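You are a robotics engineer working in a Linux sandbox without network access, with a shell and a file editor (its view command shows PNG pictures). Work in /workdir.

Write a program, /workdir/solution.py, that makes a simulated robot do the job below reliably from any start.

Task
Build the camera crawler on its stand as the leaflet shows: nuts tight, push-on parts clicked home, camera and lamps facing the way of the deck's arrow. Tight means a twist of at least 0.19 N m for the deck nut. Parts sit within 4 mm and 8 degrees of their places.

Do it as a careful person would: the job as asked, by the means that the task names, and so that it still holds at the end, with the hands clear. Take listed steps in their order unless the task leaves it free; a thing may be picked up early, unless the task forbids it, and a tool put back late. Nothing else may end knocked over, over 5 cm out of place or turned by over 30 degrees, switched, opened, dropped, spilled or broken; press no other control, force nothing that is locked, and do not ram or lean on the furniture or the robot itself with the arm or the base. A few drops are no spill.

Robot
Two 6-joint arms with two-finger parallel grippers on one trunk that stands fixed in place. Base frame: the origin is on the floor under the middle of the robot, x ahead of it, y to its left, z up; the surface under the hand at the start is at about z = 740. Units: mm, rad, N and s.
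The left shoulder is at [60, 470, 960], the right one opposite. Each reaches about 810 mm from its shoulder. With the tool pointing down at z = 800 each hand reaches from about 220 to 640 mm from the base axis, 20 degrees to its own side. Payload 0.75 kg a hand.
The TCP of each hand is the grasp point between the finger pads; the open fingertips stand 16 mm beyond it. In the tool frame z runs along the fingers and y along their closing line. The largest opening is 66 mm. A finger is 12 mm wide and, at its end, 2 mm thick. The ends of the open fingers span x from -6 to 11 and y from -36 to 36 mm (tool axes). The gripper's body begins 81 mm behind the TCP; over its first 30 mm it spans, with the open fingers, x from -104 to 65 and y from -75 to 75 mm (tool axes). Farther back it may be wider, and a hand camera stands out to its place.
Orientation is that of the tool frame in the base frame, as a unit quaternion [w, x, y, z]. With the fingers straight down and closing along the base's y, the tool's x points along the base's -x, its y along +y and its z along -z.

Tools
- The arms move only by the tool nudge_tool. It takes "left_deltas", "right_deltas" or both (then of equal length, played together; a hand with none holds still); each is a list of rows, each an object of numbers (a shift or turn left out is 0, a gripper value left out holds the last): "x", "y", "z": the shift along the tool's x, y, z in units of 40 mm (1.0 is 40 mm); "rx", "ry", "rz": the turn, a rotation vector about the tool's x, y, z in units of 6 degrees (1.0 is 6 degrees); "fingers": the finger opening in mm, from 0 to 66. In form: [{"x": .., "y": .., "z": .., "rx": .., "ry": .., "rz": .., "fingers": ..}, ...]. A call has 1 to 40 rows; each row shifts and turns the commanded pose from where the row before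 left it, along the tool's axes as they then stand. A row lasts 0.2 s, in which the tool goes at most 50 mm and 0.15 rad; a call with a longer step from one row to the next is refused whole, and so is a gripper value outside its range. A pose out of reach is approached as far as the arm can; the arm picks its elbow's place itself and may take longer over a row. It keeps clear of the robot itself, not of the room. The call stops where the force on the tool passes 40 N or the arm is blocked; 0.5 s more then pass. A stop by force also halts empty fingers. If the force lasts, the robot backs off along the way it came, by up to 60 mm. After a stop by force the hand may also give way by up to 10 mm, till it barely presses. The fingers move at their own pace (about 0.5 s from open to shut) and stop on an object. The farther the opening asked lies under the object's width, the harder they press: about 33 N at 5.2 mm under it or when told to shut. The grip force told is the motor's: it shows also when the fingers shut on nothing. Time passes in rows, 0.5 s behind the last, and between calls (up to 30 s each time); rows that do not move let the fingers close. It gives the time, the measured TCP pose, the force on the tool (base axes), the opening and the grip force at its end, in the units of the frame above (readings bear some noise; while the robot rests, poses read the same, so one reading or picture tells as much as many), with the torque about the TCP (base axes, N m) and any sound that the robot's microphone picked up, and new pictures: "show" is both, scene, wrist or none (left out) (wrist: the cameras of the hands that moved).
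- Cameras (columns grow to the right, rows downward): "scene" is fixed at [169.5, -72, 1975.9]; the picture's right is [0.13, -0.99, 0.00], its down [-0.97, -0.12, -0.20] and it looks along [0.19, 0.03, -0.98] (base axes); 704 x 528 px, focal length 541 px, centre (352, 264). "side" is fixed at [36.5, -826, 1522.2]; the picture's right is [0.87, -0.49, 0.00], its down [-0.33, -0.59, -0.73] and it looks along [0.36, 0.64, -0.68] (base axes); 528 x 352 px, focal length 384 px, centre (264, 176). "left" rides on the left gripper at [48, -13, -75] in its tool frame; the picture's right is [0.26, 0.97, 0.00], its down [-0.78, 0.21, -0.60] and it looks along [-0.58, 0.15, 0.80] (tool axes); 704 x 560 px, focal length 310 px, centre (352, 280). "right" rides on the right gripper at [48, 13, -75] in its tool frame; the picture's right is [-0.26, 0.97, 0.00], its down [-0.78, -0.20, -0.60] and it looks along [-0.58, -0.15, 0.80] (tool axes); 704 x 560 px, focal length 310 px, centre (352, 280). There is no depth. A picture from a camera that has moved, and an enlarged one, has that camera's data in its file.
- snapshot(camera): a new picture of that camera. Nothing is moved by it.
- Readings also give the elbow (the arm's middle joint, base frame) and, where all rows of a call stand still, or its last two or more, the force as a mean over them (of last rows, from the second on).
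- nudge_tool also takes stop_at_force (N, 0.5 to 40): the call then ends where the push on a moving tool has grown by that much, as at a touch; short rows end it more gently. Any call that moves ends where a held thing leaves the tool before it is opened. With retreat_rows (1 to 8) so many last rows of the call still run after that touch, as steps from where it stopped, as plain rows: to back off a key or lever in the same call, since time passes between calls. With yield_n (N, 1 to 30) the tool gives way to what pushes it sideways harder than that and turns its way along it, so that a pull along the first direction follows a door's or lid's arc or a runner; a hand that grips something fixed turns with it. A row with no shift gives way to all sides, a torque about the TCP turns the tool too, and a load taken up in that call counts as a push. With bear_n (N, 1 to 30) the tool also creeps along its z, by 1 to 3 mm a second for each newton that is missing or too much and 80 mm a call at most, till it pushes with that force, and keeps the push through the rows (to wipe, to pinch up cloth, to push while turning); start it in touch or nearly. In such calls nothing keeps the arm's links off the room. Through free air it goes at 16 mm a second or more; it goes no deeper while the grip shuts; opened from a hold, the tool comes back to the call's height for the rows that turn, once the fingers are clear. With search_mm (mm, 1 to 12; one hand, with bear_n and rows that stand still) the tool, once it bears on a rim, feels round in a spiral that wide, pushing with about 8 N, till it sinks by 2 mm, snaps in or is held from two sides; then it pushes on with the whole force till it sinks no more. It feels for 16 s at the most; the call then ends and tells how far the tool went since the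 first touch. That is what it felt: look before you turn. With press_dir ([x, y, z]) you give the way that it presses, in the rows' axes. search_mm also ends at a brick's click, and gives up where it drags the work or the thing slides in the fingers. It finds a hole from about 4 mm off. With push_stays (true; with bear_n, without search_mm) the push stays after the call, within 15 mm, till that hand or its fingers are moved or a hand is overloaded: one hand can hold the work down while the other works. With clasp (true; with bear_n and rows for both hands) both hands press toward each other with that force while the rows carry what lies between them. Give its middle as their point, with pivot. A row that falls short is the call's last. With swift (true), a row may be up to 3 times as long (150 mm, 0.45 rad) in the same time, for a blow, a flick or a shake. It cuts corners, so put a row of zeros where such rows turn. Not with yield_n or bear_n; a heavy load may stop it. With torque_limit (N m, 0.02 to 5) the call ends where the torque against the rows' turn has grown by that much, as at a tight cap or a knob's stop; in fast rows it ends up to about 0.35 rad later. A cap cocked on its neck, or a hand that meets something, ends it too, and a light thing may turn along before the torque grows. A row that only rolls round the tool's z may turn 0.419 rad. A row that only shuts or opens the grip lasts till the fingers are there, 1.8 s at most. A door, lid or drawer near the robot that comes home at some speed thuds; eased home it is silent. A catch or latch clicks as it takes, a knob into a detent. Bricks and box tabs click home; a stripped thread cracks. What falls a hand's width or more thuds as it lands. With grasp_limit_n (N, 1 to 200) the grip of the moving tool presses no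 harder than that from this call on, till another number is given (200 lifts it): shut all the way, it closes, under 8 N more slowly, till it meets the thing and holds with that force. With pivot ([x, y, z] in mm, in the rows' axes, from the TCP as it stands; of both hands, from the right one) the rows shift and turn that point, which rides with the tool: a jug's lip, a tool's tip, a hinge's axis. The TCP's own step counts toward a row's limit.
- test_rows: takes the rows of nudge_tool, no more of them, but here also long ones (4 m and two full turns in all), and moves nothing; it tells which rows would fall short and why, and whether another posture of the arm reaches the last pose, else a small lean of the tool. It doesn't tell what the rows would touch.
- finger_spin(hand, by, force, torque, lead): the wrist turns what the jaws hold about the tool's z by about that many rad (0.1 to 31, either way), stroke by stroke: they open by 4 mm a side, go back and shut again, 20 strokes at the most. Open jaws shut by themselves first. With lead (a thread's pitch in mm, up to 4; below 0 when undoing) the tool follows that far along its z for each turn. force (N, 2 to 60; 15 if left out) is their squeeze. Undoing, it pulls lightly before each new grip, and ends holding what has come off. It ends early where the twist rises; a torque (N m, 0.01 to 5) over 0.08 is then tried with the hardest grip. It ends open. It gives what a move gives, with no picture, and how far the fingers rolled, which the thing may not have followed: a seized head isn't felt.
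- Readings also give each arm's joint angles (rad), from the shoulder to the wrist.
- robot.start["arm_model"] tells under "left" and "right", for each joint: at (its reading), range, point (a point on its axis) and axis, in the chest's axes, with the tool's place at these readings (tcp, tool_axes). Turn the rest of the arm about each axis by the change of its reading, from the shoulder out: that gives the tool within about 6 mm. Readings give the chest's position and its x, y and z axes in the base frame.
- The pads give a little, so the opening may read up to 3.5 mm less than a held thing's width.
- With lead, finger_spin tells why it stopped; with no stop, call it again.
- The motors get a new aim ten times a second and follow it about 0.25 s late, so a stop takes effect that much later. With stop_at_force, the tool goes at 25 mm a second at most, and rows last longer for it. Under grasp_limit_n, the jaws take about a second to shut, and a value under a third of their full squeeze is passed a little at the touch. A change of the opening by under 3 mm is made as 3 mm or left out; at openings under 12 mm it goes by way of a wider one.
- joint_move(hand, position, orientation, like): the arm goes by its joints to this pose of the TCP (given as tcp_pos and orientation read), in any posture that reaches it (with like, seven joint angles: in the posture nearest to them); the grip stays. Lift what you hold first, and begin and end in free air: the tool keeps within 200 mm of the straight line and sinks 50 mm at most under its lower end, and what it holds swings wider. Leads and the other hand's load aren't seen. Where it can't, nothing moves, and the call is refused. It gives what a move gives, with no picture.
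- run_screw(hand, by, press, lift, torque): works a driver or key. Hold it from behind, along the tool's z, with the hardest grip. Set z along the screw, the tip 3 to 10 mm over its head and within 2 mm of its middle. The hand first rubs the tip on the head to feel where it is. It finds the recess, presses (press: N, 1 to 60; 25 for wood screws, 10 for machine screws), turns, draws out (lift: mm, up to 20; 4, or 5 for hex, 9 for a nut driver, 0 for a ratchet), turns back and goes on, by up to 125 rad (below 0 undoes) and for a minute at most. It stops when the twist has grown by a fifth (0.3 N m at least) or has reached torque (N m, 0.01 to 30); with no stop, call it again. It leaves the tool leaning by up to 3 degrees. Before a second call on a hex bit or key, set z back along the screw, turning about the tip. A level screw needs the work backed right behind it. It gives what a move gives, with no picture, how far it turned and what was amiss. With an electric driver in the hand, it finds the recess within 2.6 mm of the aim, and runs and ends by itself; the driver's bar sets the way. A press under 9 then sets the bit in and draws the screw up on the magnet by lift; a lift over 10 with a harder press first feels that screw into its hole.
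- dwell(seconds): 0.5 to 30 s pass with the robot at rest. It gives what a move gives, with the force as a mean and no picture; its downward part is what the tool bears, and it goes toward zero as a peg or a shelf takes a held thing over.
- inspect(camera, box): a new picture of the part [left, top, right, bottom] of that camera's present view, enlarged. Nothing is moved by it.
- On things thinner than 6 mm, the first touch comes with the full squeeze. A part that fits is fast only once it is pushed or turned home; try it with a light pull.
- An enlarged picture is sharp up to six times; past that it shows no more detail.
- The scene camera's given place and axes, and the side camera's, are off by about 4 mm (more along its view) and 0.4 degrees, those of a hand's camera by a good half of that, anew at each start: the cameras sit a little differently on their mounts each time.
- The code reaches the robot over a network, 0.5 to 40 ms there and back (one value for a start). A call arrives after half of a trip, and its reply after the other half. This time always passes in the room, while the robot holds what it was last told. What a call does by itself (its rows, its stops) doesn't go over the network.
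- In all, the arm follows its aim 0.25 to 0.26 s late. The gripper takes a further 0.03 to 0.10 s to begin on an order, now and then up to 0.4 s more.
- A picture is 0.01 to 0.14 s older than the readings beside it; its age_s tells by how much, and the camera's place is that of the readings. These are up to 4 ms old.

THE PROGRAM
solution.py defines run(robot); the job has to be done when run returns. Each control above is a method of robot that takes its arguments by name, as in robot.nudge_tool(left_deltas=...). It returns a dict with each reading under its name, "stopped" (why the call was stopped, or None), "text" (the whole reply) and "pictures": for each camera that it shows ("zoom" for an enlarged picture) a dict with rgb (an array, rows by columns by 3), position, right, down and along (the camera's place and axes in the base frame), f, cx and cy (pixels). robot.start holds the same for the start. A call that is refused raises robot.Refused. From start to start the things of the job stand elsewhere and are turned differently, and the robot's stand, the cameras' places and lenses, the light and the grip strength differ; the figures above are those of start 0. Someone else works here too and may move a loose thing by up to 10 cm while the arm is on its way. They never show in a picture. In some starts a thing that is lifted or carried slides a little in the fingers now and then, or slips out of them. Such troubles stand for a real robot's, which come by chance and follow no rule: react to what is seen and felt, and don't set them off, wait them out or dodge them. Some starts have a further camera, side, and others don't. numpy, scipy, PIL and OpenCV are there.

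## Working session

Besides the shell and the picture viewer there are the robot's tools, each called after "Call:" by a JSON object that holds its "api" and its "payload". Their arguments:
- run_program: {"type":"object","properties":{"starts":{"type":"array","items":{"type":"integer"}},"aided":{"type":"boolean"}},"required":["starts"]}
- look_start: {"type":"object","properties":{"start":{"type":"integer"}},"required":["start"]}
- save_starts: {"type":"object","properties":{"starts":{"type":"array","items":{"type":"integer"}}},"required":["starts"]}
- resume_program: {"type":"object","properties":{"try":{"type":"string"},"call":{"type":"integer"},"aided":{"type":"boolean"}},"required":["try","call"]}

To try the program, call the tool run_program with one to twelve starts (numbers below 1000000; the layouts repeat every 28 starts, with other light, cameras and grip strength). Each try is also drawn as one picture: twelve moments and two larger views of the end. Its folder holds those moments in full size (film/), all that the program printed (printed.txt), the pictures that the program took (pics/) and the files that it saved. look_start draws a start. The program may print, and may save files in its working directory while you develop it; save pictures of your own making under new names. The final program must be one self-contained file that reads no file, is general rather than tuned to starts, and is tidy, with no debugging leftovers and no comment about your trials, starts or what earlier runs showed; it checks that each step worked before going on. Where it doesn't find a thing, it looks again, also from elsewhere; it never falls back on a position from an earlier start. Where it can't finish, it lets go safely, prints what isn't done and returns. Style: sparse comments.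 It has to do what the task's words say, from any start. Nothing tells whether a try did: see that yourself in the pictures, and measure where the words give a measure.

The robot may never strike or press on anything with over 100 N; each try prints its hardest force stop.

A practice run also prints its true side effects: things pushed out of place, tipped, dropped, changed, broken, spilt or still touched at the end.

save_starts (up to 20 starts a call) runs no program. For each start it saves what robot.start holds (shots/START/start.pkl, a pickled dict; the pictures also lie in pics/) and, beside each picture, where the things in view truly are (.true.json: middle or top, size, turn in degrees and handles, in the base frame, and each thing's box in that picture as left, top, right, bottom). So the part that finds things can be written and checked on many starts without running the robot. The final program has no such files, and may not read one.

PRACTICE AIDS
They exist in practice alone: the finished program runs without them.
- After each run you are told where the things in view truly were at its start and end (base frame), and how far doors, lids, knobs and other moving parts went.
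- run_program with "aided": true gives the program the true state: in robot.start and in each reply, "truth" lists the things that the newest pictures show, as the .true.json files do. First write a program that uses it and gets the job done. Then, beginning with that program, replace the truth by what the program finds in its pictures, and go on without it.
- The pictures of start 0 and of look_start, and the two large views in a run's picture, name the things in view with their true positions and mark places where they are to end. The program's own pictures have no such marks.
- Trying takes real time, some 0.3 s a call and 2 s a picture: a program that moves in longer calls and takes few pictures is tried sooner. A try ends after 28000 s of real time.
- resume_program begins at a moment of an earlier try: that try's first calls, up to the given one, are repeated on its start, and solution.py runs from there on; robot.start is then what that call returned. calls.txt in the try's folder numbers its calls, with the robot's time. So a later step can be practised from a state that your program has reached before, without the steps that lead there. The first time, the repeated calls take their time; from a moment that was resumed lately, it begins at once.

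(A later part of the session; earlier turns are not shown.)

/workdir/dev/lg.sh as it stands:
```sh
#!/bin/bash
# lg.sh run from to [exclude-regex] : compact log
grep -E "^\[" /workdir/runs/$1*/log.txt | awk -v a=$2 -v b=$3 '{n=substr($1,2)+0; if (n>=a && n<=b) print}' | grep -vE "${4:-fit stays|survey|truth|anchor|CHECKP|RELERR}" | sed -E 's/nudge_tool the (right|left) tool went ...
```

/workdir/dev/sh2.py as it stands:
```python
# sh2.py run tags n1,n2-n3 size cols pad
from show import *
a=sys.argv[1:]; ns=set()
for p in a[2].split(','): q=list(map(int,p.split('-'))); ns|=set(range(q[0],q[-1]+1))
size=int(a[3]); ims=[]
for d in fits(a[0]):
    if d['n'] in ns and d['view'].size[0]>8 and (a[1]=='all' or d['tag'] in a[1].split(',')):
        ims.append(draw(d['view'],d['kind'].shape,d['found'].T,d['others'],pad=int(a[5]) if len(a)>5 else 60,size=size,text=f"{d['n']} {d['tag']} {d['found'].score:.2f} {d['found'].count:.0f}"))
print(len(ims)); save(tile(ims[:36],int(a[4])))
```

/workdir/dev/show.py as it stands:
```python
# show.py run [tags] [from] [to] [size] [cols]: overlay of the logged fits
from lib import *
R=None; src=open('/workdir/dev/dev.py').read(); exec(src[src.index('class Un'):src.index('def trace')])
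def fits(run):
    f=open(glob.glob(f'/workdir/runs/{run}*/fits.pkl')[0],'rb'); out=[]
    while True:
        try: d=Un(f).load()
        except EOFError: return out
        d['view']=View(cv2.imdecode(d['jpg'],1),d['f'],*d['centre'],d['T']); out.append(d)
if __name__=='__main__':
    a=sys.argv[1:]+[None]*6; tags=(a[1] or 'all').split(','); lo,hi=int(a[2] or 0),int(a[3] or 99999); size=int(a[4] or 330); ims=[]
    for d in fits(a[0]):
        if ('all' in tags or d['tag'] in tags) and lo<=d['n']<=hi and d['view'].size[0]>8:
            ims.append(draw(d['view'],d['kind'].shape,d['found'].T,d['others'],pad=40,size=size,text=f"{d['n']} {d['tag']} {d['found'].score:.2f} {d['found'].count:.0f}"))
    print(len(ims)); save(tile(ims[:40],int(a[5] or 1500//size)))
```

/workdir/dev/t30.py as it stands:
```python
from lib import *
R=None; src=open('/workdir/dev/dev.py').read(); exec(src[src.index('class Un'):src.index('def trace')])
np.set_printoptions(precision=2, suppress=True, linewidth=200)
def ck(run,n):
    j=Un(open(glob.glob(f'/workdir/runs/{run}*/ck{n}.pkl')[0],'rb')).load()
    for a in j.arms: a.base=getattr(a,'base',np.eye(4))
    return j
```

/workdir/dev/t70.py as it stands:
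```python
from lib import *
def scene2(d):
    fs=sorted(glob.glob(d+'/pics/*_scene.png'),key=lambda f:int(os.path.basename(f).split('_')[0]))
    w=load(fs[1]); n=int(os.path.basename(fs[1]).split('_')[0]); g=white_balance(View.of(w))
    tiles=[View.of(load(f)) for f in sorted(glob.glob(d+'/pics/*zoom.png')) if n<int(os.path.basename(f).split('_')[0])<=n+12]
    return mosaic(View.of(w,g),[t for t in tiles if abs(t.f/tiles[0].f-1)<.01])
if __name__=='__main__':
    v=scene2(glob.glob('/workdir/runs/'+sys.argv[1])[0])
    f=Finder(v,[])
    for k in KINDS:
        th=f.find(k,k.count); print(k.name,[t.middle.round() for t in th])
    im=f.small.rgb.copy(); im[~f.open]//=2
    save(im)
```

```bash
cd /workdir/dev; ./lg.sh 046_start1032 880 990 'reach|nudge|stays|down|push|anchor|roll|survey' 170 | head -40; echo; ./lg.sh 046_start1033 680 770 'reach|nudge|stays|down|push|anchor|roll|survey' 170 | head -30; echo; ./lg.sh 046_start1034 1205 1262 'reach|nudge|stays|survey' 200 | head -50
```

```text
[928] CHECKPOINT 10 clock 1673.6 real 1149 cpu 220
[929] truth [('stand', 410.0, 108.0, -135.0, 0, [740.0, 796.0]), ('chassis', 410.0, 108.0, 44.0, 0, [786.0, 847.0]), ('nut', 445.0, 143.0, 174.0, 0, [834.0, 859.0])] mode
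[929] CHECKPOINT 10 clock 1673.6 real 1149 cpu 220
[931] look deck nut 0.60 90 [-1.5 -1.4 -0.2 -0.1 -0.2 -1.1] at [643. 26.4 739.9] 
[933] look deck nut 0.59 91 [1.3 -0.1 0. 0.2 0. 0.2] at [644.3 26.3 739.9] 
[933] TROUBLE the deck nut can't be got at 
[947] look deck nut 0.60 90 [-1.7 -1.5 -0.2 -0.1 -0.2 -0.3] at [642.8 26.3 739.9] 
[949] look deck nut 0.61 91 [1.2 0.7 0. 0.2 0.1 0.2] at [644. 27. 739.9] 
[949] TROUBLE the deck nut can't be got at 
[963] look deck nut 0.60 91 [-1. -2. -0.1 -0.1 -0.2 -0.4] at [643.5 25.9 739.9] 
[965] look deck nut 0.58 90 [0.7 1. -0. 0.2 0.1 -0.] at [644.2 26.8 739.9] 
[965] TROUBLE the deck nut can't be got at 
[979] base deck 0.40 363 [-0.8 -0. -0.2 0.1 -0.1 -0.4] at [414.7 103.7 829.6] 
[980] seated bumper 0.64 147 [-1.6 0.8 0.7 0.7 -0. 0.5]
[981] truth [('stand', 410.0, 108.0, -135.0, 0, [740.0, 796.0]), ('chassis', 410.0, 108.0, 44.0, 0, [786.0, 847.0]), ('bumper', 329.0, 28.0, -136.0, 0, [796.0, 816.0])] m
[981] CHECKPOINT 10 clock 1763.0 real 1222 cpu 254
[983] base deck 0.46 506 [-0.7 -0.2 0.1 -0. 0. -0.1] at [414. 103.5 829.9] 
[984] seated bumper 0.63 148 [0.2 1.6 1.3 1.1 0.2 -0.1]
[985] truth [('stand', 410.0, 108.0, -135.0, 0, [740.0, 796.0]), ('chassis', 410.0, 108.0, 44.0, 0, [786.0, 847.0]), ('bumper', 490.0, 187.0, 45.0, 0, [796.0, 816.0])] mo
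[985] CHECKPOINT 10 clock 1769.9 real 1225 cpu 255
[987] look deck nut 0.60 91 [-2. -0.8 -0.2 -0.1 -0.1 0.1] at [642.5 27. 739.9] 
[989] look deck nut 0.60 91 [1.3 -0. 0. 0.2 0. 0.2] at [643.7 27. 739.9] 
[989] TROUBLE the deck nut can't be got at 

[687] CHECKPOINT 10 clock 1307.1 real 991 cpu 208
[688] truth [('stand', 364.0, 25.0, -7.0, 0, [740.0, 796.0]), ('chassis', 364.0, 25.0, -8.0, 0, [786.0, 847.0]), ('nut', 314.0, 32.0, -86.0, 0, [834.0, 859.0])] model [31
[688] CHECKPOINT 10 clock 1307.1 real 992 cpu 208
[691] look deck nut 0.44 86 [3.4 -14.4 -0. -0. -0.1 -9.6] at [727.2 80.5 752.2] 
[693] look deck nut 0.46 98 [-16.2 -5.1 0.1 -0.1 0. 178.5] at [711. 75.3 752.4] 
[693] TROUBLE the deck nut can't be got at 
[707] look deck nut 0.36 114 [-8.8 -16.2 0.1 -0. 0. 176.1] at [720.3 77.7 752.4] 
[707] TROUBLE the deck nut is not where it was 
[721] look deck nut 0.39 99 [-19.6 3. 6.3 1.7 0.2 -178.] at [687.3 175.2 758.5] 
[721] TROUBLE the deck nut is not where it was 
[735] base deck 0.41 573 [-1. 0.3 -0.1 -0. -0. -0.4] at [361.8 26. 829.7] 
[736] seated bumper 0.60 149 [0.3 -0.6 0.5 0.3 0.3 0.4]
[737] truth [('stand', 364.0, 25.0, -7.0, 0, [740.0, 796.0]), ('chassis', 364.0, 25.0, -8.0, 0, [786.0, 847.0]), ('bumper', 475.0, 9.0, -8.0, 0, [796.0, 816.0])] model [4
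[737] CHECKPOINT 10 clock 1406.9 real 1076 cpu 246
[739] base deck 0.40 475 [0.4 0.3 -0.3 0.1 0.1 0.] at [362.2 26.3 829.5] 
[740] seated bumper 0.60 150 [1.1 -0.3 0.9 0.9 0.1 -0.3]
[741] truth [('stand', 364.0, 25.0, -7.0, 0, [740.0, 796.0]), ('chassis', 364.0, 25.0, -8.0, 0, [786.0, 847.0]), ('bumper', 252.0, 40.0, -8.0, 0, [796.0, 816.0])] model [
[741] CHECKPOINT 10 clock 1414.5 real 1081 cpu 247
[743] look deck nut 0.38 114 [3.7 12.8 0. 0. 0. -1.2] at [715.3 72.5 752.3] 
[743] TROUBLE the deck nut is not where it was 

[1207] held antenna 0.68 82 [-0. -0. 0. -0. 0.1 -0.] at [396.7 6.4 851.5] 
[1208] base deck 0.45 180 [0. 0.1 0.5 -0. 0. -0.] at [413.3 98.4 830.3] 
[1212] CHECKPOINT 16 clock 2214.0 real 1418 cpu 221
[1212] hover antenna [-0.1 0.2 15.3 0. -0.1 0.2] w11.90
[1213] down antenna [-0.6 0.1 7.2 -0.1 0.1 -0.1] w11.90
[1214] down antenna [-0.6 0.1 1.1 -0. 0.1 -0.] w11.90
[1215] held antenna 0.61 82 [-0.1 -0. 0. -0. 0.1 -0.1] at [395.6 6.4 835.3] 
[1215] seen antenna [-0.7 0.2 1.1 -0.1 0.1 0.1] w11.90
[1216] push 5 5.59 [0.4 0.5 8.9] 11.90
[1217] push 9 4.78 [-5.5 -7. 12.5] 11.90
[1222] CHECKPOINT 17 clock 2227.6 real 1427 cpu 222
[1223] truth [('stand', 410.0, 99.0, -124.0, 0, [740.0, 796.0]), ('chassis', 410.0, 98.0, -124.0, 0, [786.0, 847.0])] model [395.9 6.1 878.] 55
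[1223] CHECKPOINT 17 clock 2227.6 real 1428 cpu 222
[1225] look roll bar 0.78 80 [0.5 0.6 -0.1 0. -0.1 0.2] at [520.6 -309.2 748.9] 
[1233] pinch 8.50 10 [-0.3 -0.2 1. -0.1 -0.1 -0.1]
[1236] held roll bar 0.80 76 [0.3 0.2 0.4 -0. -0.2 0.] at [522.2 -308.8 797.7] 
[1245] held roll bar 0.83 75 [-0.1 0. -0.2 0. 0. 0.] at [516.5 -313.5 974.9] 
[1246] anchor [-0.3 2.7 -7.1 0.1 -0. -0.] [11. -50. 53. -1. -38. -3.]
[1248] held roll bar 0.77 75 [0.1 -0. 0.1 0. -0. 0.] at [518.9 -306.2 773.2] 
```

```bash
cd /workdir/dev; sed -n 1,300p p7_plan.py
```

```text
# ---------------------------------------------------------------- planning

RELAY = 7.0
SWING = 95.0
RESERVE = 0.2
TABS = np.array([(i * 44, j * 32.4, 54.4) for i, j in grid(BOTH, BOTH)])
SKEWS = (0, -15, 15, -30, 30)
HELD_ABOVE = {BUMPER: 14.0, NUT: 6.0}


class Seat(Thing):
    """A part in its place on the crawler; depth is how far it goes into what takes it."""

    def __init__(self, step, kind, base, place, depth):
        super().__init__(kind, base.T @ place)
        self.on_stand = place if base.on_stand is None else base.on_stand @ place
        self.step, self.base, self.depth = step, base, depth
        self.push_on, self.filled, self.threaded, self.fast, self.done = 6 < step < 10, False, False, False, False

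    @property
    def entry(self):
        return self.T @ shift(z=HELD_ABOVE.get(self.kind, 0))


def seats_on(stand):
    chassis = Seat(2, CHASSIS, stand, shift(z=46), 10)
    deck = Seat(5, DECK, chassis, shift(z=43.8), 17.5)
    return [chassis,
            *(Seat(3, WHEEL, chassis, shift(i * 78, j * 25, 24) @ turn(EZ, 90 - 90 * j), 16) for i in BOTH for j in BOTH),
            Seat(4, BATTERY, chassis, shift(z=27.5), 12),
            *(Seat(4, BUMPER, chassis, shift(i * 113, 0, 10), 15.5) for i in BOTH),
            deck,
            *(Seat(6, NUT, deck, shift(i * 50, 0, 4), 13.5) for i in BOTH),
            Seat(7, RECEIVER, deck, shift(-83, 0, 16), 6),
            Seat(7, CAMERA, deck, shift(z=4), 18),
            *(Seat(8, LAMP, deck, shift(82, j * 30, 4), 11) for j in BOTH),
            *(Seat(9, ANTENNA, deck, shift(-86, j * 38, 4), 11.5) for j in BOTH),
            *(Seat(10, BAR, deck, shift(0, j * 40, 4), 11.2) for j in BOTH)]


def block_points(xs, ys, zs, pitch):
    axes = [np.linspace(a, b, 2 + int(abs(b - a) / pitch)) for a, b in (xs, ys, zs)]
    points = np.array(list(itertools.product(*axes)))
    return points[((points == points.min(0)) | (points == points.max(0))).any(1)]


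BLOCKS = (((-28, 28), (-76, 76), (-112, -81)), ((28, 66), (-30, 30), (-115, -62)),
          ((-106, -55), (-26, 26), (-153, -92)), ((-40, 40), (-40, 40), (-235, -112)))
BODY = np.vstack([block_points(*block, pitch) for block, pitch in zip(BLOCKS, (14, 14, 14, 22))])
BODY_CORNERS = np.vstack([block_points(*block, 55) for block in BLOCKS])


@lru_cache
def finger_points(opening):
    points = []
    for back in (0, 3, 6, 10, 14, 19, 25, 32, 40, 50, 60, 72, 84, 96):
        xs = np.linspace(max(-1.6 - 0.37 * back, -27), min(9 + 0.2 * back, 23) + 10 * (55 < back < 75), 4 + back // 14)
        ys = np.linspace(min(0.09 * back, 5), min(1.6 + 0.47 * back, 28), 2 + back // 25)
        points += [(x, s * (opening / 2 + y), 16.5 - back) for x in xs for y in ys for s in BOTH]
    return np.array(points)


def spread_out(poses, points):
    return points @ np.swapaxes(poses[..., :3, :3], -1, -2) + poses[..., None, :3, 3]


def crowding(terrain, tools, opening):
    """The cost of how near the gripper comes to the terrain in these poses; infinite where it does more than brush it."""
    fingers, body = spread_out(tools, finger_points(round(opening))), spread_out(tools, BODY)
    least = terrain.room(fingers, 1)
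    cost = np.where((least > -0.6) & (terrain.room(body, 9) > 4), 6.0 * (least < 1.2), np.inf)
    return cost + 2.0 * (terrain.room(fingers, 3) < 1.2) + 0.6 * (terrain.room(fingers, 6) < 1.2) + (terrain.room(body, 18) < 12)


def strain(arm, tools, lift=0.0, reserve=0.0):
    """The cost of the arm's posture for these poses; infinite where it can't take them, with that reserve
    in the elbow, or can't rise so far from them."""
    q = arm.inverse(tools) - arm.offsets
    bend, wrist = q[..., 2] - ELBOW_BEND, q[..., 4]
    tilt = np.arccos(np.clip(-tools[..., 2, 2], -1, 1))
    cost = 2.2 * tilt ** 2 + 30 * np.maximum(0.6 - bend, 0) ** 2 + 25 * np.maximum(0.6 - wrist, 0) ** 2 + 0.02 * q[..., 5] ** 2
    able = (q[..., 1] < HIGHEST[1] - 0.04 - reserve / 4) & (bend > 0.3 + reserve) & (bend < 2.45) & (wrist > 0.3) & (wrist < 2.05)
    able &= (np.abs(q[..., 3]) < 2) & (np.abs(q[..., 5]) < 2.92)
    if lift:
        q = arm.inverse(shift(z=lift) @ tools) - arm.offsets
        able &= (q[..., 2] - ELBOW_BEND > 0.22 + reserve) & (q[..., 4] > 0.22) & (np.abs(q[..., 5]) < 3)
    return np.where(able, cost, np.inf)


def stretch(poses):
    """How far across the table the poses lie from the nearer shoulder."""
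    return np.min([np.linalg.norm(poses[..., :2, 3] - shoulder(side)[:2], axis=-1) for side in SIDES], 0)


def raised(arm, T, height):
    """The pose lifted, and drawn in or stood up as far as the arm then needs."""
    T = shift(z=height) @ T
    out = unit((T[:3, 3] - shoulder(arm.side)) * (1, 1, 0))
    for _ in range(60):
        q = arm.inverse(T) - arm.offsets
        if not q[2] - ELBOW_BEND > 0.28:
            T = frame(-4 * out) @ T
        elif q[4] < 0.28 or abs(q[3]) > 2.1:
            T = moved(T, np.r_[0, 0, 0, np.cross(EZ, out) * 0.04])
        else:
            break
    return T


@lru_cache(maxsize=None)
def clears(kind, hold, opening, up):
    """Whether the open gripper, at this pose on the thing, clears the thing itself, also on its way up."""
    points = apply(np.reshape(hold, (4, 4)), np.vstack([finger_points(opening), BODY]))
    points = np.vstack([points + h * unit(up) for h in ((0, 8, 18, 30, 50) if any(up) else (0,))])
    points = points[np.linalg.norm(points - kind.shape.middle, axis=1) < kind.shape.reach + 3]
    return bool(len(points) == 0 or kind.shape.distance(points).min() > 0.9)


@lru_cache
def sound_grips(kind):
    return np.array([clears(kind, tuple(T.ravel()), round(width + 3), (0, 0, 0)) for T, width in zip(kind.grips, kind.widths)])


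def way_up(tool):
    """Upward, square to the closing line."""
    return unit(EZ - tool[2, 1] * tool[:3, 1])


def way_out(kind, part, tool):
    """The way of the open fingers to and from a grip; along them where they would catch in a roll bar's arch."""
    hooked = kind is BAR and abs(part[2, 2]) > 0.7 and abs(tool[:3, 1] @ part[:3, 0]) > 0.7
    return -tool[:3, 2] if hooked else way_up(tool)


def grips_at(kind, places, skews=(0,)):
    """For each way to hold a thing at these places from above: the place, the grip, the thing's pose, the tool's and a cost.
    Skewed fingers turn the thing as they shut."""
    parts = (np.array(places).reshape(-1, 1, 4, 4) @ kind.twins).reshape(-1, 4, 4)
    rise = np.einsum("pi,gij->pgj", parts[:, 2, :3], kind.grips[:, :3, :3])
    p, g = np.nonzero((rise[..., 2] < 0.1) & (np.abs(rise[..., 1]) < 0.87) & sound_grips(kind))
    p, g, skew = np.repeat(p, len(skews)), np.repeat(g, len(skews)), np.tile(skews, len(p))
    tools = parts[p] @ kind.grips[g] @ frame(PAD)
    tools[:, :3, :3] = Rotation.from_rotvec(np.outer(skew * DEG, EZ)).as_matrix() @ tools[:, :3, :3]
    tools = tools @ frame(-PAD)
    corners = np.array([(x, y, z) for xs, ys, z in (((-1.6, 9), (-12, 12), 16.5), ((-28, 66), (-30, 30), -62),
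                                                    ((-106, 28), (-30, 30), -92)) for x, y in grid(xs, ys)])
    k = (tools[:, 2, :3] @ corners.T + tools[:, 2, 3:]).min(1, initial=1e9) > TABLE + 1.5
    costs = 6 * tools[:, 2, 1] ** 2 + kind.grip_costs[g] + (skew / 14) ** 2
    return p[k] // len(kind.twins), g[k], parts[p[k]], tools[k], costs[k]


def access(terrain, kind, grip, part, tool, letting_go=False):
    """The cost of getting the open gripper to that grip or away from it, and the opening to do it with."""
    way = way_out(kind, part, tool)
    hold, up = tuple((inv(part) @ tool).round(2).ravel()), tuple(np.round(4 * way @ part[:3, :3]))
    poses, best = np.array([tool, frame(30 * way) @ tool]), (np.inf, WIDEST)
    for spare, cost in ((14, 0), (24, 0.1), (7, 0.7), (3.4, 1.5))[:3 + letting_go]:
        opening = round(min(WIDEST, kind.widths[grip] + spare))
        if cost < best[0]:
            cost += crowding(terrain, poses, opening).max()
            if cost < best[0] and clears(kind, hold, opening, up):
                best = cost, opening
    return best


Option = namedtuple("Option", "arm grip hold part tool")


class Options:
    """The ways in which the arms could hold a thing at some places, with costs that are checked when needed."""

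    def __init__(self, arms, kind, places, terrain, seated=False, skews=(0,), reserve=0.0):
        self.arms, self.kind, self.terrain, self.seated = arms, kind, terrain, seated
        place, grip, part, tool, costs = grips_at(kind, places, skews)
        costs = np.array([strain(arm, tool, 30, reserve) for arm in arms]) + costs
        k = np.flatnonzero(np.isfinite(costs).any(0))
        costs[:, k[terrain.room(spread_out(tool[k], BODY_CORNERS), 9) <= 4]] = np.inf
        self.arm, k = np.nonzero(np.isfinite(costs))
        self.place, self.grip, self.part, self.tool = place[k], grip[k], part[k], tool[k]
        self.cost, self.checked = costs[self.arm, k], np.zeros(len(k), bool)
        self.hold = self.arm * len(kind.grips) + self.grip

    def check(self, i):
        """Add the cost of crowding to that option, once; tells whether it rose."""
        if self.checked[i]:
            return False
        extra = access(self.terrain, self.kind, self.grip[i], self.part[i], self.tool[i], self.seated)[0]
        self.cost[i] += extra
        self.checked[i] = True
        return extra > 0

    def least(self):
        while len(self.cost) and self.check(self.cost.argmin()):
            pass
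        return self.cost.min(initial=np.inf)

    def by_hold(self):
        for i in np.flatnonzero(self.cost < self.least() + RELAY):
            self.check(i)
        return least_by(self.hold, len(self.arms) * len(self.kind.grips), self.cost)[0]

    def __getitem__(self, i):
        return Option(self.arms[self.arm[i]], self.grip[i], self.hold[i], self.part[i], self.tool[i])


def least_by(group, count, costs):
    """For each group its least cost and the index that has it."""
    best, which = np.full(count, np.inf), np.zeros(count, int)
    np.minimum.at(best, group, costs)
    k = np.flatnonzero(costs == best[group])
    which[group[k]] = k
    return best, which


Route = namedtuple("Route", "cost pick put relays")


def best_route(start, goal, last=None, earlier=None, relays=(0,)):
    """The cheapest chain of grips from start to goal, by way of so many places: the last, and earlier ones. Gives its first leg."""
    holds = len(start.arms) * len(start.kind.grips)
    between = [None, last] + [earlier or last] * max(relays)
    relays = [n for n in relays if all(len(options.cost) for options in between[1:n + 1])]
    while len(start.cost) and relays:
        levels, rests = [least_by(goal.hold, holds, goal.cost)], [None]
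        for way in between[1:max(relays) + 1]:
            rests.append(least_by(way.place, way.place.max() + 1, way.cost + levels[-1][0][way.hold]))
            levels.append(least_by(way.hold, holds, RELAY + way.cost + rests[-1][0][way.place]))
        totals = np.array([start.cost + levels[n][0][start.hold] for n in relays])
        n, i = np.unravel_index(totals.argmin(), totals.shape)
        if not np.isfinite(totals[n, i]):
            break
        links, hold = [(start, i)], start.hold[i]
        for level in range(relays[n], 0, -1):
            down = levels[level][1][hold]
            up = rests[level][1][between[level].place[down]]
            links += [(between[level], down), (between[level], up)]
            hold = between[level].hold[up]
        links.append((goal, levels[0][1][hold]))
        if not any([options.check(k) for options, k in links]):
            return Route(totals[n, i], start[i], links[1][0][links[1][1]], relays[n])
    return None


def cost_of(route):
    return route.cost if route else 100.0


def free_places(arms, kind, terrain, ground, many=False):
    """Poses on clear, level ground in which a thing of that kind can be put down: some for both arms, some roomy for each."""
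    def clearance(free):
        return 4 * cv2.distanceTransform(free.astype(np.uint8), cv2.DIST_L2, 5)

    def best_spots(radius):
        spots, picked = ground_spots[ground_spots[:, 3] > radius + 6], []
        far = np.array([np.linalg.norm(spots[:, :2] - shoulder(arm.side)[:2], axis=1) for arm in arms])
        tight = 2 * np.maximum(radius + 20 - spots[:, 3], 0) + 2 * np.maximum(radius + 45 - spots[:, 4], 0)
        tight += 2 * np.maximum(np.abs(spots[:, 1]) - 580, 0)
        for cost, count in ((far.max(0), 7), *((np.abs(d - 450) + 0.1 * far.max(0) - np.minimum(spots[:, 4], 130), 4) for d in far)):
            cost = cost + tight / (1 + 3 * many)
            for _ in range(min(count * (1 + 2 * many), len(spots))):
                picked.append(spots[cost.argmin(), :3])
                cost[np.linalg.norm(spots[:, :2] - picked[-1][:2], axis=1) < 60 - 30 * many] += 1000
        return picked

    heights, ground_spots = cv2.dilate(terrain.heights, np.ones((3, 3)))[::4, ::4], []
    for level in (TABLE, TABLE + 9):
        flat, roomy = clearance((np.abs(heights - level) < 1) & ground[::4, ::4]), clearance(heights < level + 10)
        ground_spots += [(*(AREA_LO + (4 * i, 4 * j)), level, flat[i, j], roomy[i, j]) for i, j in np.argwhere(flat > 15)
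                         if i % (3 - many) == j % (3 - many) == 0]
    ground_spots, ways, places = np.reshape(ground_spots, (-1, 5)), [], []
    for rest in kind.lays:
        spots = best_spots(max(np.linalg.norm(apply(rest, kind.shape.skin)[:, :2], axis=1).max(), 12))
        for way in (S @ rest for S in spins(30)):
            if not ways or np.abs((way @ kind.twins)[:, None, :3, :3] - np.array(ways)[:, :3, :3]).max((2, 3)).min() > 0.02:
                ways.append(way)
                places += [frame(spot) @ way for spot in spots]
    return places


def clear_path(arm, terrain, goal, opening):
    """Joint waypoints to the goal pose that keep the hand and its load off the terrain."""
    points = np.vstack([finger_points(round(max(opening, arm.width)))[::3], BODY])
    if arm.load:
        points = np.vstack([points, apply(arm.hold, arm.load.shape.skin[::3])])

    def room(a, b):
        n = 2 + int(np.abs((b - a) * (550, 500, 450, 250, 250, 120)).max() / 12)
        return terrain.room(spread_out(np.array([arm.forward(q) for q in np.linspace(a, b, n)]), points), 18).min()

    ends, best = ((arm.pose, arm.q), (goal, arm.solve(goal))), (-np.inf, None)
    for level in (0, 830, 870, 910, 950, 1000, 1060, 1130):
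        ups = [arm.inverse(raised(arm, T, level - T[2, 3])) if level > T[2, 3] + 8 else q for T, q in ends]
        if not np.isnan(ups).any():
            path = [up for up, (_, q) in zip(ups, ends) if up is not q] + [ends[1][1]]
            best = max(best, (room(*ups), path), key=lambda b: b[0])
            if best[0] > 22:
                break
    if best[0] < -5:
```

```bash
cd /workdir/dev; sed -n 300,552p p7_plan.py; cat t50.py
```

```text
    if best[0] < -5:
        raise Trouble("there is no clear path")
    return best[1]


def towed(T, tab, goals):
    """The stand's poses when that tab is drawn straight to each of the goals; it swings round like a trailer."""
    lever, ways = complex(*(T[:3, :3] @ tab)[:2]), (goals - apply(T, tab)[:2]) @ (1, 1j)
    before = np.angle(ways / lever)
    after = 2 * np.arctan(np.tan(before / 2) * np.exp(-abs(ways * lever) / (SWING ** 2 + abs(lever) ** 2)))
    poses = np.tile(T, (len(goals), 1, 1))
    poses[:, :3, :3] = Rotation.from_rotvec(np.outer(before - after, EZ)).as_matrix() @ T[:3, :3]
    poses[:, :2, 3] = goals - (poses[:, :3, :3] @ tab)[:, :2]
    return poses


def towing_way(T, tab, goal):
    start = apply(T, tab)[:2]
    return towed(T, tab, np.linspace(start, goal, 2 + int(norm(goal - start) / 20)))


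def best_tow(arms, terrain, way, tab):
    """The arm, the grip and the tool's poses that draw the stand farthest along that way; None if it can't be brought to its end."""
    best = (np.inf, None)
    for _, grip, pose, tool, cost in zip(*grips_at(STAND, way[:1])):
        path = way @ inv(way[0]) @ tool
        for arm in arms if norm(apply(tool, PAD) - apply(way[0], tab)) < 5 else ():
            out = (path[:, :2, 3] - shoulder(arm.side)[:2]) @ (1, 1j)
            costs = cost + strain(arm, path, 25) + 3 * ((out / (out[-1] - out[0] + 1e-6)).imag * abs(out[-1] - out[0]) * abs(out) / 580 ** 2) ** 2
            costs[1:][np.abs(np.diff(arm.inverse(path)[:, 5])) > 1] = np.inf
            if np.isfinite(costs[:2]).all():
                costs += access(terrain, STAND, grip, pose, tool)[0] + crowding(terrain, path, STAND.widths[grip] + 12)
                n = np.isfinite(np.cumsum(costs)).sum()
                if n >= min(4, len(way)):
                    best = min(best, (costs[:n].mean() + 20 * (1 - n / len(way)) + 5 * (n < len(way)), (arm, grip, path[:n])),
                               key=lambda b: b[0])
    done = best[1] and len(best[1][2])
    return best[1] if done and (done == len(way) or best_tow(arms, terrain, way[done - 1:], tab)) else None


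def within(poses, points, xs, ys):
    """For each pose, whether any of the points lies over the rectangle of these half sizes round it."""
    local = (points[:, :2] - poses[:, None, :2, 3]) @ poses[:, :2, :2]
    return (np.abs(local) < (xs, ys)).all(-1).any(-1)


def swept(way, thing):
    """Whether the stand would meet the thing on that way."""
    points = apply(thing.T, thing.shape.skin)
    return len(way) > 2 and within(way, points, 99, 62).any() or within(way[-1:], points, 100, 60).any()


def good_stations(bench):
    """Poses of the stand in which the arms can build the crawler with little handling, the best first, each with the tow that gets it there."""
    def beside(way):
        return Terrain([t for t in bench.things(stand) if t.kind in FIXTURES or not swept(way, t)])

    arms, stand, terrain = bench.arms, bench.stand, bench.terrain_of_fixtures()
    goals = np.array(grid(range(250, 640, 18), range(-320, 400, 18)), float)
    stations = np.concatenate([[stand.T], *(towed(stand.T, tab, goals) for tab in TABS)])
    tabs = np.r_[TABS[:1], np.repeat(TABS, len(goals), 0)]
    foot = spread_out(stations, np.array([(x, y, 0) for x, y in grid(np.linspace(-85, 85, 9), (-48, 0, 48))]))
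    free = (terrain.under(foot, 12) < TABLE + 1).all(1) & lookup(cv2.erode(bench.ground, np.ones((41, 41))), foot).all(1)
    free &= stations[:, 0, 3] - np.abs(stations[:, 0, :2]) @ (125, 70) > TRUNK_FRONT + 30
    free[0] = True
    stations, tabs = stations[free], tabs[free]
    ways = stations[:, :3, 3] - stand.T[:3, 3]
    pushed = np.maximum(-(ways * (tabs @ stand.T[:3, :3].T)).sum(1), 0) / 55
    costs = np.tile(np.r_[0, 4 + 4 * bench.tows + np.linalg.norm(ways[1:], axis=1) / 100 + pushed[1:] / 25], 2)
    stations, tabs = np.r_[stations, stations @ turn(EZ, 180)], np.r_[tabs, tabs]
    picks = {}
    for part in bench.parts:
        pick = bench.ways_to_take(part, bench.things()).by_hold()
        spots = bench.places(part.kind, bench.things())
        again = np.minimum(least_by(spots.hold, len(pick), spots.cost)[0], 20)
        picks.setdefault(part.kind, []).append(np.minimum(pick, RELAY + again + min(pick.min(), 10)))
        outline_points = apply(part.T, part.shape.skin[::1 + len(part.shape.skin) // 40])
        costs += (0.8 * RELAY + 30 * (pick.min() > 10)) * within(stations, outline_points, 150, 105)
    model = Thing(STAND, shift(500, 0, TABLE))
    seats = seats_on(model)
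    for n, seat in enumerate(seats):
        built = Terrain([model, *seats[:n]])
        _, grips, poses, tools, fixed = grips_at(seat.kind, [seat.entry])
        fixed += [access(built, seat.kind, *option, True)[0] if option[2][2, 2] < (-0.99 if seat.kind is NUT else -0.45) else np.inf
                  for option in zip(grips, poses, tools)]
        k, best = np.isfinite(fixed), np.full((len(picks.get(seat.kind, [0])), len(stations)), 100.0)
        for arm, holds in zip(arms, np.split(np.array(picks.get(seat.kind, [np.zeros(2 * len(seat.kind.grips))])), 2, 1)):
            for tool, grip, cost in zip(inv(model.T) @ tools[k], grips[k], fixed[k]):
                best = np.minimum(best, strain(arm, stations @ tool, 30, RESERVE) + cost + holds[:, grip, None])
        costs += best.mean(0) + (seat.kind is NUT) * np.maximum(stretch(stations @ seat.on_stand) - 550, 0) / 5
    rim = np.array([(x, y, 0) for x, y in grid(np.linspace(-85, 85, 18), (-48, 48))])
    offered = []
    for i in np.argsort(costs):
        if any(norm(gap(stations[i], T) * (1, 1, 1, 100, 100, 100)) < 35 for T in offered):
            continue
        way = towing_way(stand.T, tabs[i], apply(stations[i % (len(tabs) // 2)], tabs[i])[:2])
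        stays = i % (len(tabs) // 2) == 0
        if stays or (terrain.under(spread_out(way[2:], rim), 4) < TABLE + 1).all() and best_tow(arms, beside(way), way, tabs[i]):
            trace("station", stations[i], costs[i], costs.min())  #D
            offered.append(stations[i])
            yield stations[i], None if stays else (tabs[i], apply(way[-1], tabs[i])[:2])


class Bench:
    """What stands where on the table, and the ways to get each part to its seat."""

    def __init__(self, arms):
        self.arms, self.loose, self.seats, self.station, self.tow, self.ground = arms, [], [], None, None, None
        self.tows, self.reserve = 0, RESERVE
        self.shunned = {kind: np.zeros(len(arms) * len(kind.grips)) for kind in KINDS}

    @property
    def stand(self):
        return next(t for t in self.loose if t.kind is STAND)

    @property
    def parts(self):
        return [t for t in self.loose if t.kind not in (*FIXTURES, STAND)]

    def things(self, *but):
        return [t for t in self.loose + [s for s in self.seats if s.filled] if t not in but]

    def terrain_of_fixtures(self):
        return Terrain([t for t in self.loose if t.kind in FIXTURES])

    def terrain_under(self, thing):
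        return Terrain([t for t in self.things(thing) if t.kind in (*FIXTURES, STAND) or t.on_stand is not None])

    def missing(self, kind):
        return kind.count - sum(t.kind is kind for t in self.things())

    def empty_seats(self, kind):
        return [s for s in self.seats if s.kind is kind and not s.filled]

    def plan_for(self, T):
        self.station = Thing(STAND, T)
        self.seats = seats_on(self.station)

    def move_crawler(self, T):
        self.stand.T = self.station.T = T
        for seat in self.seats:
            seat.T = T @ seat.on_stand

    def stand_way(self):
        return towing_way(self.stand.T, *self.tow) if self.tow else self.stand.T[None]

    def at_step(self, step):
        """What will stand on the table when that step begins."""
        gone = {STAND} | {s.kind for s in self.seats if s.step < step}
        return [t for t in self.loose if t.kind not in gone] + [self.station] + [s for s in self.seats if s.filled or s.step < step]

    def ways_to_take(self, part, things):
        terrain = Terrain([t for t in things if t is not part])
        options = Options(self.arms, part.kind, [part.T], terrain)
        if options.least() > 2.5 and part.kind not in (NUT, ANTENNA, BAR):
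            options = Options(self.arms, part.kind, [part.T], terrain, skews=SKEWS)
        options.cost += self.shunned[part.kind][options.hold]
        return options

    def places(self, kind, things, away_from=None, many=False):
        terrain, ground = Terrain(things), self.ground.copy()
        if away_from:
            cv2.circle(ground, (away_from.middle[:2] - AREA_LO).astype(int)[::-1].tolist(), 230, 0, -1)
        return Options(self.arms, kind, free_places(self.arms, kind, terrain, ground, many), terrain)

    def goal(self, seats):
        return Options(self.arms, seats[0].kind, [s.entry for s in seats], Terrain(self.at_step(seats[0].step)), True, reserve=self.reserve)

    def routes(self, parts, seats, things):
        """For each of the parts the best way to each of the seats, with these things standing round."""
        goals, between, table = [self.goal([seat]) for seat in seats], None, []
        for part in parts:
            start = self.ways_to_take(part, things)
            table.append([best_route(start, goal) for goal in goals])
            for n, goal in enumerate(goals):
                if cost_of(table[-1][n]) > RELAY + 1:
                    between = between or self.places(part.kind, [t for t in things if [t] != parts])
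                    table[-1][n] = best_route(start, goal, between, relays=range(5))
                if table[-1][n] is None and len(parts) == len(seats) == 1:
                    table[-1][n] = best_route(start, goal, self.places(part.kind, [t for t in things if t is not part], many=True), relays=range(5))
        return table

    def pairs(self, kind, things):
        """Which loose part of that kind goes on which empty seat, and its route; the easiest first."""
        parts, seats = [t for t in self.parts if t.kind is kind], self.empty_seats(kind)
        table = self.routes(parts, seats, things)
        chosen = zip(*linear_sum_assignment(np.reshape([cost_of(r) for row in table for r in row], (len(parts), len(seats)))))
        return sorted(((parts[i], seats[j], table[i][j]) for i, j in chosen), key=lambda pair: cost_of(pair[2]))

    def way_aside(self, part, seats, away_from=None):
        """The route by which the part can be laid ready for one of the seats, clear of the crawler and of the stand's way."""
        now = self.things(part)
        later = now + [Thing(STAND, T) for T in self.stand_way()] + [self.station] + [s for s in self.seats if s.step <= seats[0].step]
        start, places = self.ways_to_take(part, now), self.places(part.kind, later, away_from)
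        route = best_route(start, self.goal(seats), places, self.places(part.kind, now), range(1, 6))
        if route is None and self.in_the_way(part, 0):
            route = best_route(start, places)
        return route

    def blockers(self, part):
        """The few loose parts that keep the hands from a good grip on this one."""
        def cost(without):
            return self.ways_to_take(part, self.things(*without)).least()

        near = [t for t in self.parts if t is not part and norm(t.middle - part.middle) < 330]
        enough = cost(near) + 6
        if cost(()) <= enough:
            return []
        for thing in sorted(near, key=lambda t: (t.kind not in (ANTENNA, BAR), -norm(t.middle - part.middle))):
            if cost([t for t in near if t is not thing]) <= enough:
                near.remove(thing)
        return near

    def in_the_way(self, part, step):
        """Whether the stand, or the crawler up to that step, would meet the part."""
        built, points = [s for s in self.seats if s.step <= step], apply(part.T, part.shape.skin)
        return bool(swept(self.stand_way(), part) or step > 2 and (Terrain(built).under(points, 12) > TABLE + 1).any())

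    def forecast(self):
        """For each part the step, the seat and the route that it will have when its turn comes."""
        for kind, step in {s.kind: s.step for s in self.seats if not s.filled}.items():
            for pair in self.pairs(kind, self.at_step(step) + [s for s in self.seats if s.step == step > 2]):
                yield step, *pair

    def snags(self):
        """How many parts would have no way to their seats, even if laid ready beforehand, or could not be tightened there."""
        def aside(part, seat):
            route = self.way_aside(part, [seat])
            return route and route.relays

        return sum(not (route and not self.in_the_way(part, step) or aside(part, seat)) or seat.kind is NUT and stretch(seat.T) > 581
                   for step, part, seat, route in self.forecast() if self.ways_to_take(part, self.things()).least() < np.inf)

    def choose_station(self):
        tried = []
        for T, self.tow in itertools.islice(good_stations(self), 5):
            self.plan_for(T)
            tried.append((self.snags(), T, self.tow))
            if not tried[-1][0]:
                break
        trace("say", "snags", [t[0] for t in tried])  #D
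        _, T, self.tow = min(tried, key=lambda t: t[0])
        self.plan_for(T)

    def misplaced(self):
        """The parts, with their seats, that are in the way or are better moved before the crawler takes up the room."""
        found = []
        for step, part, seat, route in self.forecast():
            if self.in_the_way(part, step):
                found.insert(0, (part, seat))
            elif route is None or route.cost > 2 * RELAY and cost_of(self.way_aside(part, [seat])) < route.cost - 3:
                found.append((part, seat))
        return found
from t30 import *
import time
run,n,kn=sys.argv[1],int(sys.argv[2]),sys.argv[3]
b=ck(run,n); kind=next(k for k in KINDS if k.name.startswith(kn))
def tl(T): return round(angle(T[:3,2],-EZ))
def show(name,o):
    for i in range(len(o.cost)): o.check(i)
    k=np.flatnonzero(np.isfinite(o.cost)); print(name,len(o.cost),len(k),sorted({(int(o.arm[i]),int(o.grip[i]),tl(o.tool[i])) for i in k})[:24])
    return set(o.hold[k])
for t in [t for t in b.parts if t.kind is kind]:
  print('PART',t.middle,t.T[2,:3],t.votes,t.sure)
  for x in b.empty_seats(kind):
    print(x.middle,[round(norm((x.middle-shoulder(a.side))[:2])) for a in b.arms]); g=show('goal',b.goal([x]))
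    t0=time.time(); r=b.routes([t],[x],b.things())[0][0]; print('route',r and (r.cost,r.relays,r.pick.arm.side,r.pick.grip,r.put.part[:3,3]),time.time()-t0)
  st=show('start',b.ways_to_take(t,b.things())); P=b.places(t.kind,b.things(t)); pl=show('places',P)
  print(g&st,g&pl,len(st&pl))
  print(sorted({tuple(p[:3,3].round(-1)[:2].tolist()) for p in P.part}))
```

```bash
cd /workdir/dev; python3 t50.py 046_start1032 929 "deck nut" | cut -c1-420; grep -n "snags\|station\|survey" ../runs/046_start1032/log.txt | cut -c1-200 | head; echo; grep -n "survey" ../runs/046_start1033/log.txt | sed 's/.*\(.\{130\}\)$/\1/' | head -12;  grep -n "^\[12\(3[3-9]\|4[0-9]\|5[0-9]\)\]" ../runs/046_start1034/log.txt | cut -c1-260 | grep -v "stays"| head -30; python3 sh2.py 046_start1033 look,stays 11-745 250 6 60 >/dev/null; python3 t70.py 046_start1033 | tail -1
```

```text
PART [644.5   27.83 752.55] [-0.  0.  1.] [0.] True
[379.83  68.6  846.18] [513, 626]
goal 1092 1086 [(0, 16, 60), (0, 17, 60), (0, 18, 45), (0, 19, 45), (0, 20, 30), (0, 21, 30), (0, 22, 15), (0, 23, 15), (0, 24, 0), (0, 25, 0), (0, 26, 15), (0, 27, 15), (0, 28, 30), (0, 29, 30), (0, 30, 45), (0, 31, 45), (0, 32, 60), (0, 33, 60), (0, 48, 45), (0, 49, 45), (0, 50, 30), (0, 51, 30), (0, 52, 15), (0, 53, 15)]
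route None 1.6772205829620361
start 0 0 []
places 19372 13032 [(0, 6, 45), (0, 7, 45), (0, 7, 47), (0, 8, 30), (0, 9, 30), (0, 9, 33), (0, 10, 15), (0, 11, 15), (0, 11, 21), (0, 12, 0), (0, 12, 15), (0, 13, 0), (0, 13, 15), (0, 14, 15), (0, 14, 21), (0, 15, 15), (0, 16, 30), (0, 16, 33), (0, 16, 60), (0, 17, 30), (0, 18, 45), (0, 18, 47), (0, 19, 45), (0, 20, 30)]
set() {np.int64(16), np.int64(17), np.int64(18), np.int64(19), np.int64(20), np.int64(21), np.int64(22), np.int64(23), np.int64(24), np.int64(25), np.int64(26), np.int64(27), np.int64(28), np.int64(29), np.int64(30), np.int64(31), np.int64(32), np.int64(33), np.int64(48), np.int64(49), np.int64(50), np.int64(51), np.int64(52), np.int64(53), np.int64(54), np.int64(55), np.int64(56), np.int64(57), np.int64(58), np.int6
[(300.0, -40.0), (310.0, -120.0), (310.0, 180.0), (310.0, 190.0), (310.0, 200.0), (320.0, 180.0), (320.0, 200.0), (330.0, 180.0), (330.0, 190.0), (330.0, 200.0), (350.0, -190.0), (350.0, -180.0), (350.0, -170.0), (350.0, -120.0), (350.0, -110.0), (350.0, -100.0), (350.0, -90.0), (350.0, -80.0), (350.0, -70.0), (360.0, -190.0), (360.0, -170.0), (360.0, -120.0), (360.0, -100.0), (360.0, -90.0), (360.0, -80.0), (360.0, 
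1:[9] survey [('leaf', [774.0, 169.0, 871.0]), ('part', [494.0, -147.0, 755.0]), ('boar', [496.0, 483.0, 749.0]), ('stan', [499.0, 149.0, 768.0]), ('deck', [559.0, 417.0, 769.0]), ('chas', [534.0, 638
178:[66] station [412.2   87.09] 29.08 126.49 126.49
179:[66] say snags [np.int64(0)]
335:[448] survey [('leaf', [780.0, 166.0, 873.0]), ('part', [498.0, -149.0, 756.0]), ('boar', [504.0, 482.0, 749.0]), ('stan', [413.0, 105.0, 768.0]), ('deck', [567.0, 415.0, 769.0]), ('batt', [430.0,
598:[945] survey [('leaf', [780.0, 166.0, 873.0]), ('part', [498.0, -149.0, 756.0]), ('boar', [504.0, 482.0, 749.0]), ('stan', [416.0, 104.0, 768.0]), ('rece', [490.0, 324.0, 752.0]), ('lamp', [382.0,
611:[961] survey [('leaf', [780.0, 166.0, 873.0]), ('part', [498.0, -149.0, 756.0]), ('boar', [504.0, 482.0, 749.0]), ('stan', [416.0, 104.0, 768.0]), ('rece', [490.0, 324.0, 752.0]), ('lamp', [382.0,
624:[977] survey [('leaf', [780.0, 166.0, 873.0]), ('part', [498.0, -149.0, 756.0]), ('boar', [504.0, 482.0, 749.0]), ('stan', [416.0, 104.0, 768.0]), ('rece', [490.0, 324.0, 752.0]), ('lamp', [382.0,
645:[1001] survey [('leaf', [780.0, 166.0, 873.0]), ('part', [498.0, -149.0, 756.0]), ('boar', [504.0, 482.0, 749.0]), ('stan', [414.0, 103.0, 768.0]), ('rece', [490.0, 324.0, 752.0]), ('lamp', [382.0
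658:[1017] survey [('leaf', [780.0, 166.0, 873.0]), ('part', [498.0, -149.0, 756.0]), ('boar', [504.0, 482.0, 749.0]), ('stan', [414.0, 103.0, 768.0]), ('rece', [490.0, 324.0, 752.0]), ('lamp', [382.0
671:[1033] survey [('leaf', [780.0, 166.0, 873.0]), ('part', [498.0, -149.0, 756.0]), ('boar', [504.0, 482.0, 749.0]), ('stan', [414.0, 103.0, 768.0]), ('rece', [490.0, 324.0, 752.0]), ('lamp', [382.0

'ante', [373.0, -137.0, 793.0]), ('ante', [373.0, -87.0, 793.0]), ('deck', [359.0, 114.0, 753.0]), ('deck', [703.0, 94.0, 752.0])]
roll', [465.0, -261.0, 798.0]), ('ante', [381.0, -135.0, 793.0]), ('ante', [381.0, -85.0, 793.0]), ('deck', [717.0, 95.0, 752.0])]
oll', [465.0, -261.0, 798.0]), ('ante', [381.0, -135.0, 793.0]), ('ante', [381.0, -85.0, 793.0]), ('deck', [694.0, 171.0, 752.0])]
roll', [465.0, -261.0, 798.0]), ('ante', [381.0, -135.0, 793.0]), ('ante', [381.0, -85.0, 793.0]), ('deck', [714.0, 72.0, 752.0])]
ll', [465.0, -307.0, 798.0]), ('roll', [465.0, -261.0, 798.0]), ('ante', [381.0, -135.0, 793.0]), ('ante', [381.0, -85.0, 793.0])]
ll', [465.0, -307.0, 798.0]), ('roll', [465.0, -261.0, 798.0]), ('ante', [381.0, -135.0, 793.0]), ('ante', [381.0, -85.0, 793.0])]
ll', [465.0, -307.0, 798.0]), ('roll', [465.0, -261.0, 798.0]), ('ante', [381.0, -135.0, 793.0]), ('ante', [381.0, -85.0, 793.0])]
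ll', [465.0, -307.0, 798.0]), ('roll', [465.0, -261.0, 798.0]), ('ante', [381.0, -135.0, 793.0]), ('ante', [381.0, -85.0, 793.0])]
ll', [465.0, -307.0, 798.0]), ('roll', [465.0, -261.0, 798.0]), ('ante', [381.0, -135.0, 793.0]), ('ante', [381.0, -85.0, 793.0])]
ll', [465.0, -307.0, 798.0]), ('roll', [465.0, -261.0, 798.0]), ('ante', [381.0, -135.0, 793.0]), ('ante', [381.0, -85.0, 793.0])]
ll', [465.0, -307.0, 798.0]), ('roll', [465.0, -261.0, 798.0]), ('ante', [381.0, -135.0, 793.0]), ('ante', [381.0, -85.0, 793.0])]
ll', [465.0, -261.0, 798.0]), ('ante', [381.0, -135.0, 793.0]), ('ante', [381.0, -85.0, 793.0]), ('deck', [592.0, -336.0, 752.0])]
731:[1233] pinch 8.50 10 [-0.3 -0.2  1.  -0.1 -0.1 -0.1]
732:[1236] fit held roll bar 0.80 76 [ 0.3  0.2  0.4 -0.  -0.2  0. ] at [ 522.2 -308.8  797.7] 
733:[1237] TEXT nudge_tool right hand out of reach, approached as far as the arm can: row 3 (row 3: joint 5 at its end (1 is at the shoulder); short by 12.0 mm and 0.0 rad)
734:[1237] TROUBLE the right arm was stopped: out of reach @ ['advance', 'fit_next', 'insert', 'aim_at', 'travel', 'follow', 'send'] 
735:[1238] TEXT nudge_tool right hand out of reach, approached as far as the arm can: row 2 (row 2: joint 5 at its end (1 is at the shoulder); short by 10.0 mm and 0.0 rad)
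736:[1238] TROUBLE the right arm was stopped: out of reach @ ['empty_hands', 'line', 'follow', 'send'] 
737:[1239] TEXT nudge_tool right hand out of reach, approached as far as the arm can: row 1 (row 1: joint 5 at its end (1 is at the shoulder); short by 12.0 mm and 0.017 rad)
738:[1239] TROUBLE the right arm was stopped: out of reach @ ['empty_hands', 'line', 'follow', 'send'] 
739:[1240] TEXT nudge_tool right hand out of reach, approached as far as the arm can: row 1 (row 1: joint 5 at its end (1 is at the shoulder); short by 11.0 mm and 0.017 rad)
740:[1240] TROUBLE the right arm was stopped: out of reach @ ['empty_hands', 'line', 'follow', 'send'] 
741:[1241] TEXT nudge_tool right hand out of reach, approached as far as the arm can: row 1 (row 1: joint 5 at its end (1 is at the shoulder); short by 7.0 mm and 0.0 rad)
742:[1241] TROUBLE the right arm was stopped: out of reach @ ['empty_hands', 'line', 'follow', 'send'] 
743:[1242] TEXT nudge_tool right hand out of reach, approached as far as the arm can: row 1 (row 1: joint 5 at its end (1 is at the shoulder); short by 7.0 mm and 0.0 rad)
744:[1242] TROUBLE the right arm was stopped: out of reach @ ['empty_hands', 'line', 'follow', 'send'] 
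745:[1243] TEXT nudge_tool right hand out of reach, approached as far as the arm can: row 1 (row 1: joint 5 at its end (1 is at the shoulder); short by 6.0 mm and 0.0 rad)
746:[1243] TROUBLE the right arm was stopped: out of reach @ ['empty_hands', 'line', 'follow', 'send'] 
747:[1245] fit held roll bar 0.83 75 [-0.1  0.  -0.2  0.   0.   0. ] at [ 516.5 -313.5  974.9] 
748:[1246] say anchor [-0.3  2.7 -7.1  0.1 -0.  -0. ] [ 11. -50.  53.  -1. -38.  -3.]
749:[1248] fit held roll bar 0.77 75 [ 0.1 -0.   0.1  0.  -0.   0. ] at [ 518.9 -306.2  773.2] 
deck nut [array([359., 114., 753.]), array([703.,  94., 752.])]
```

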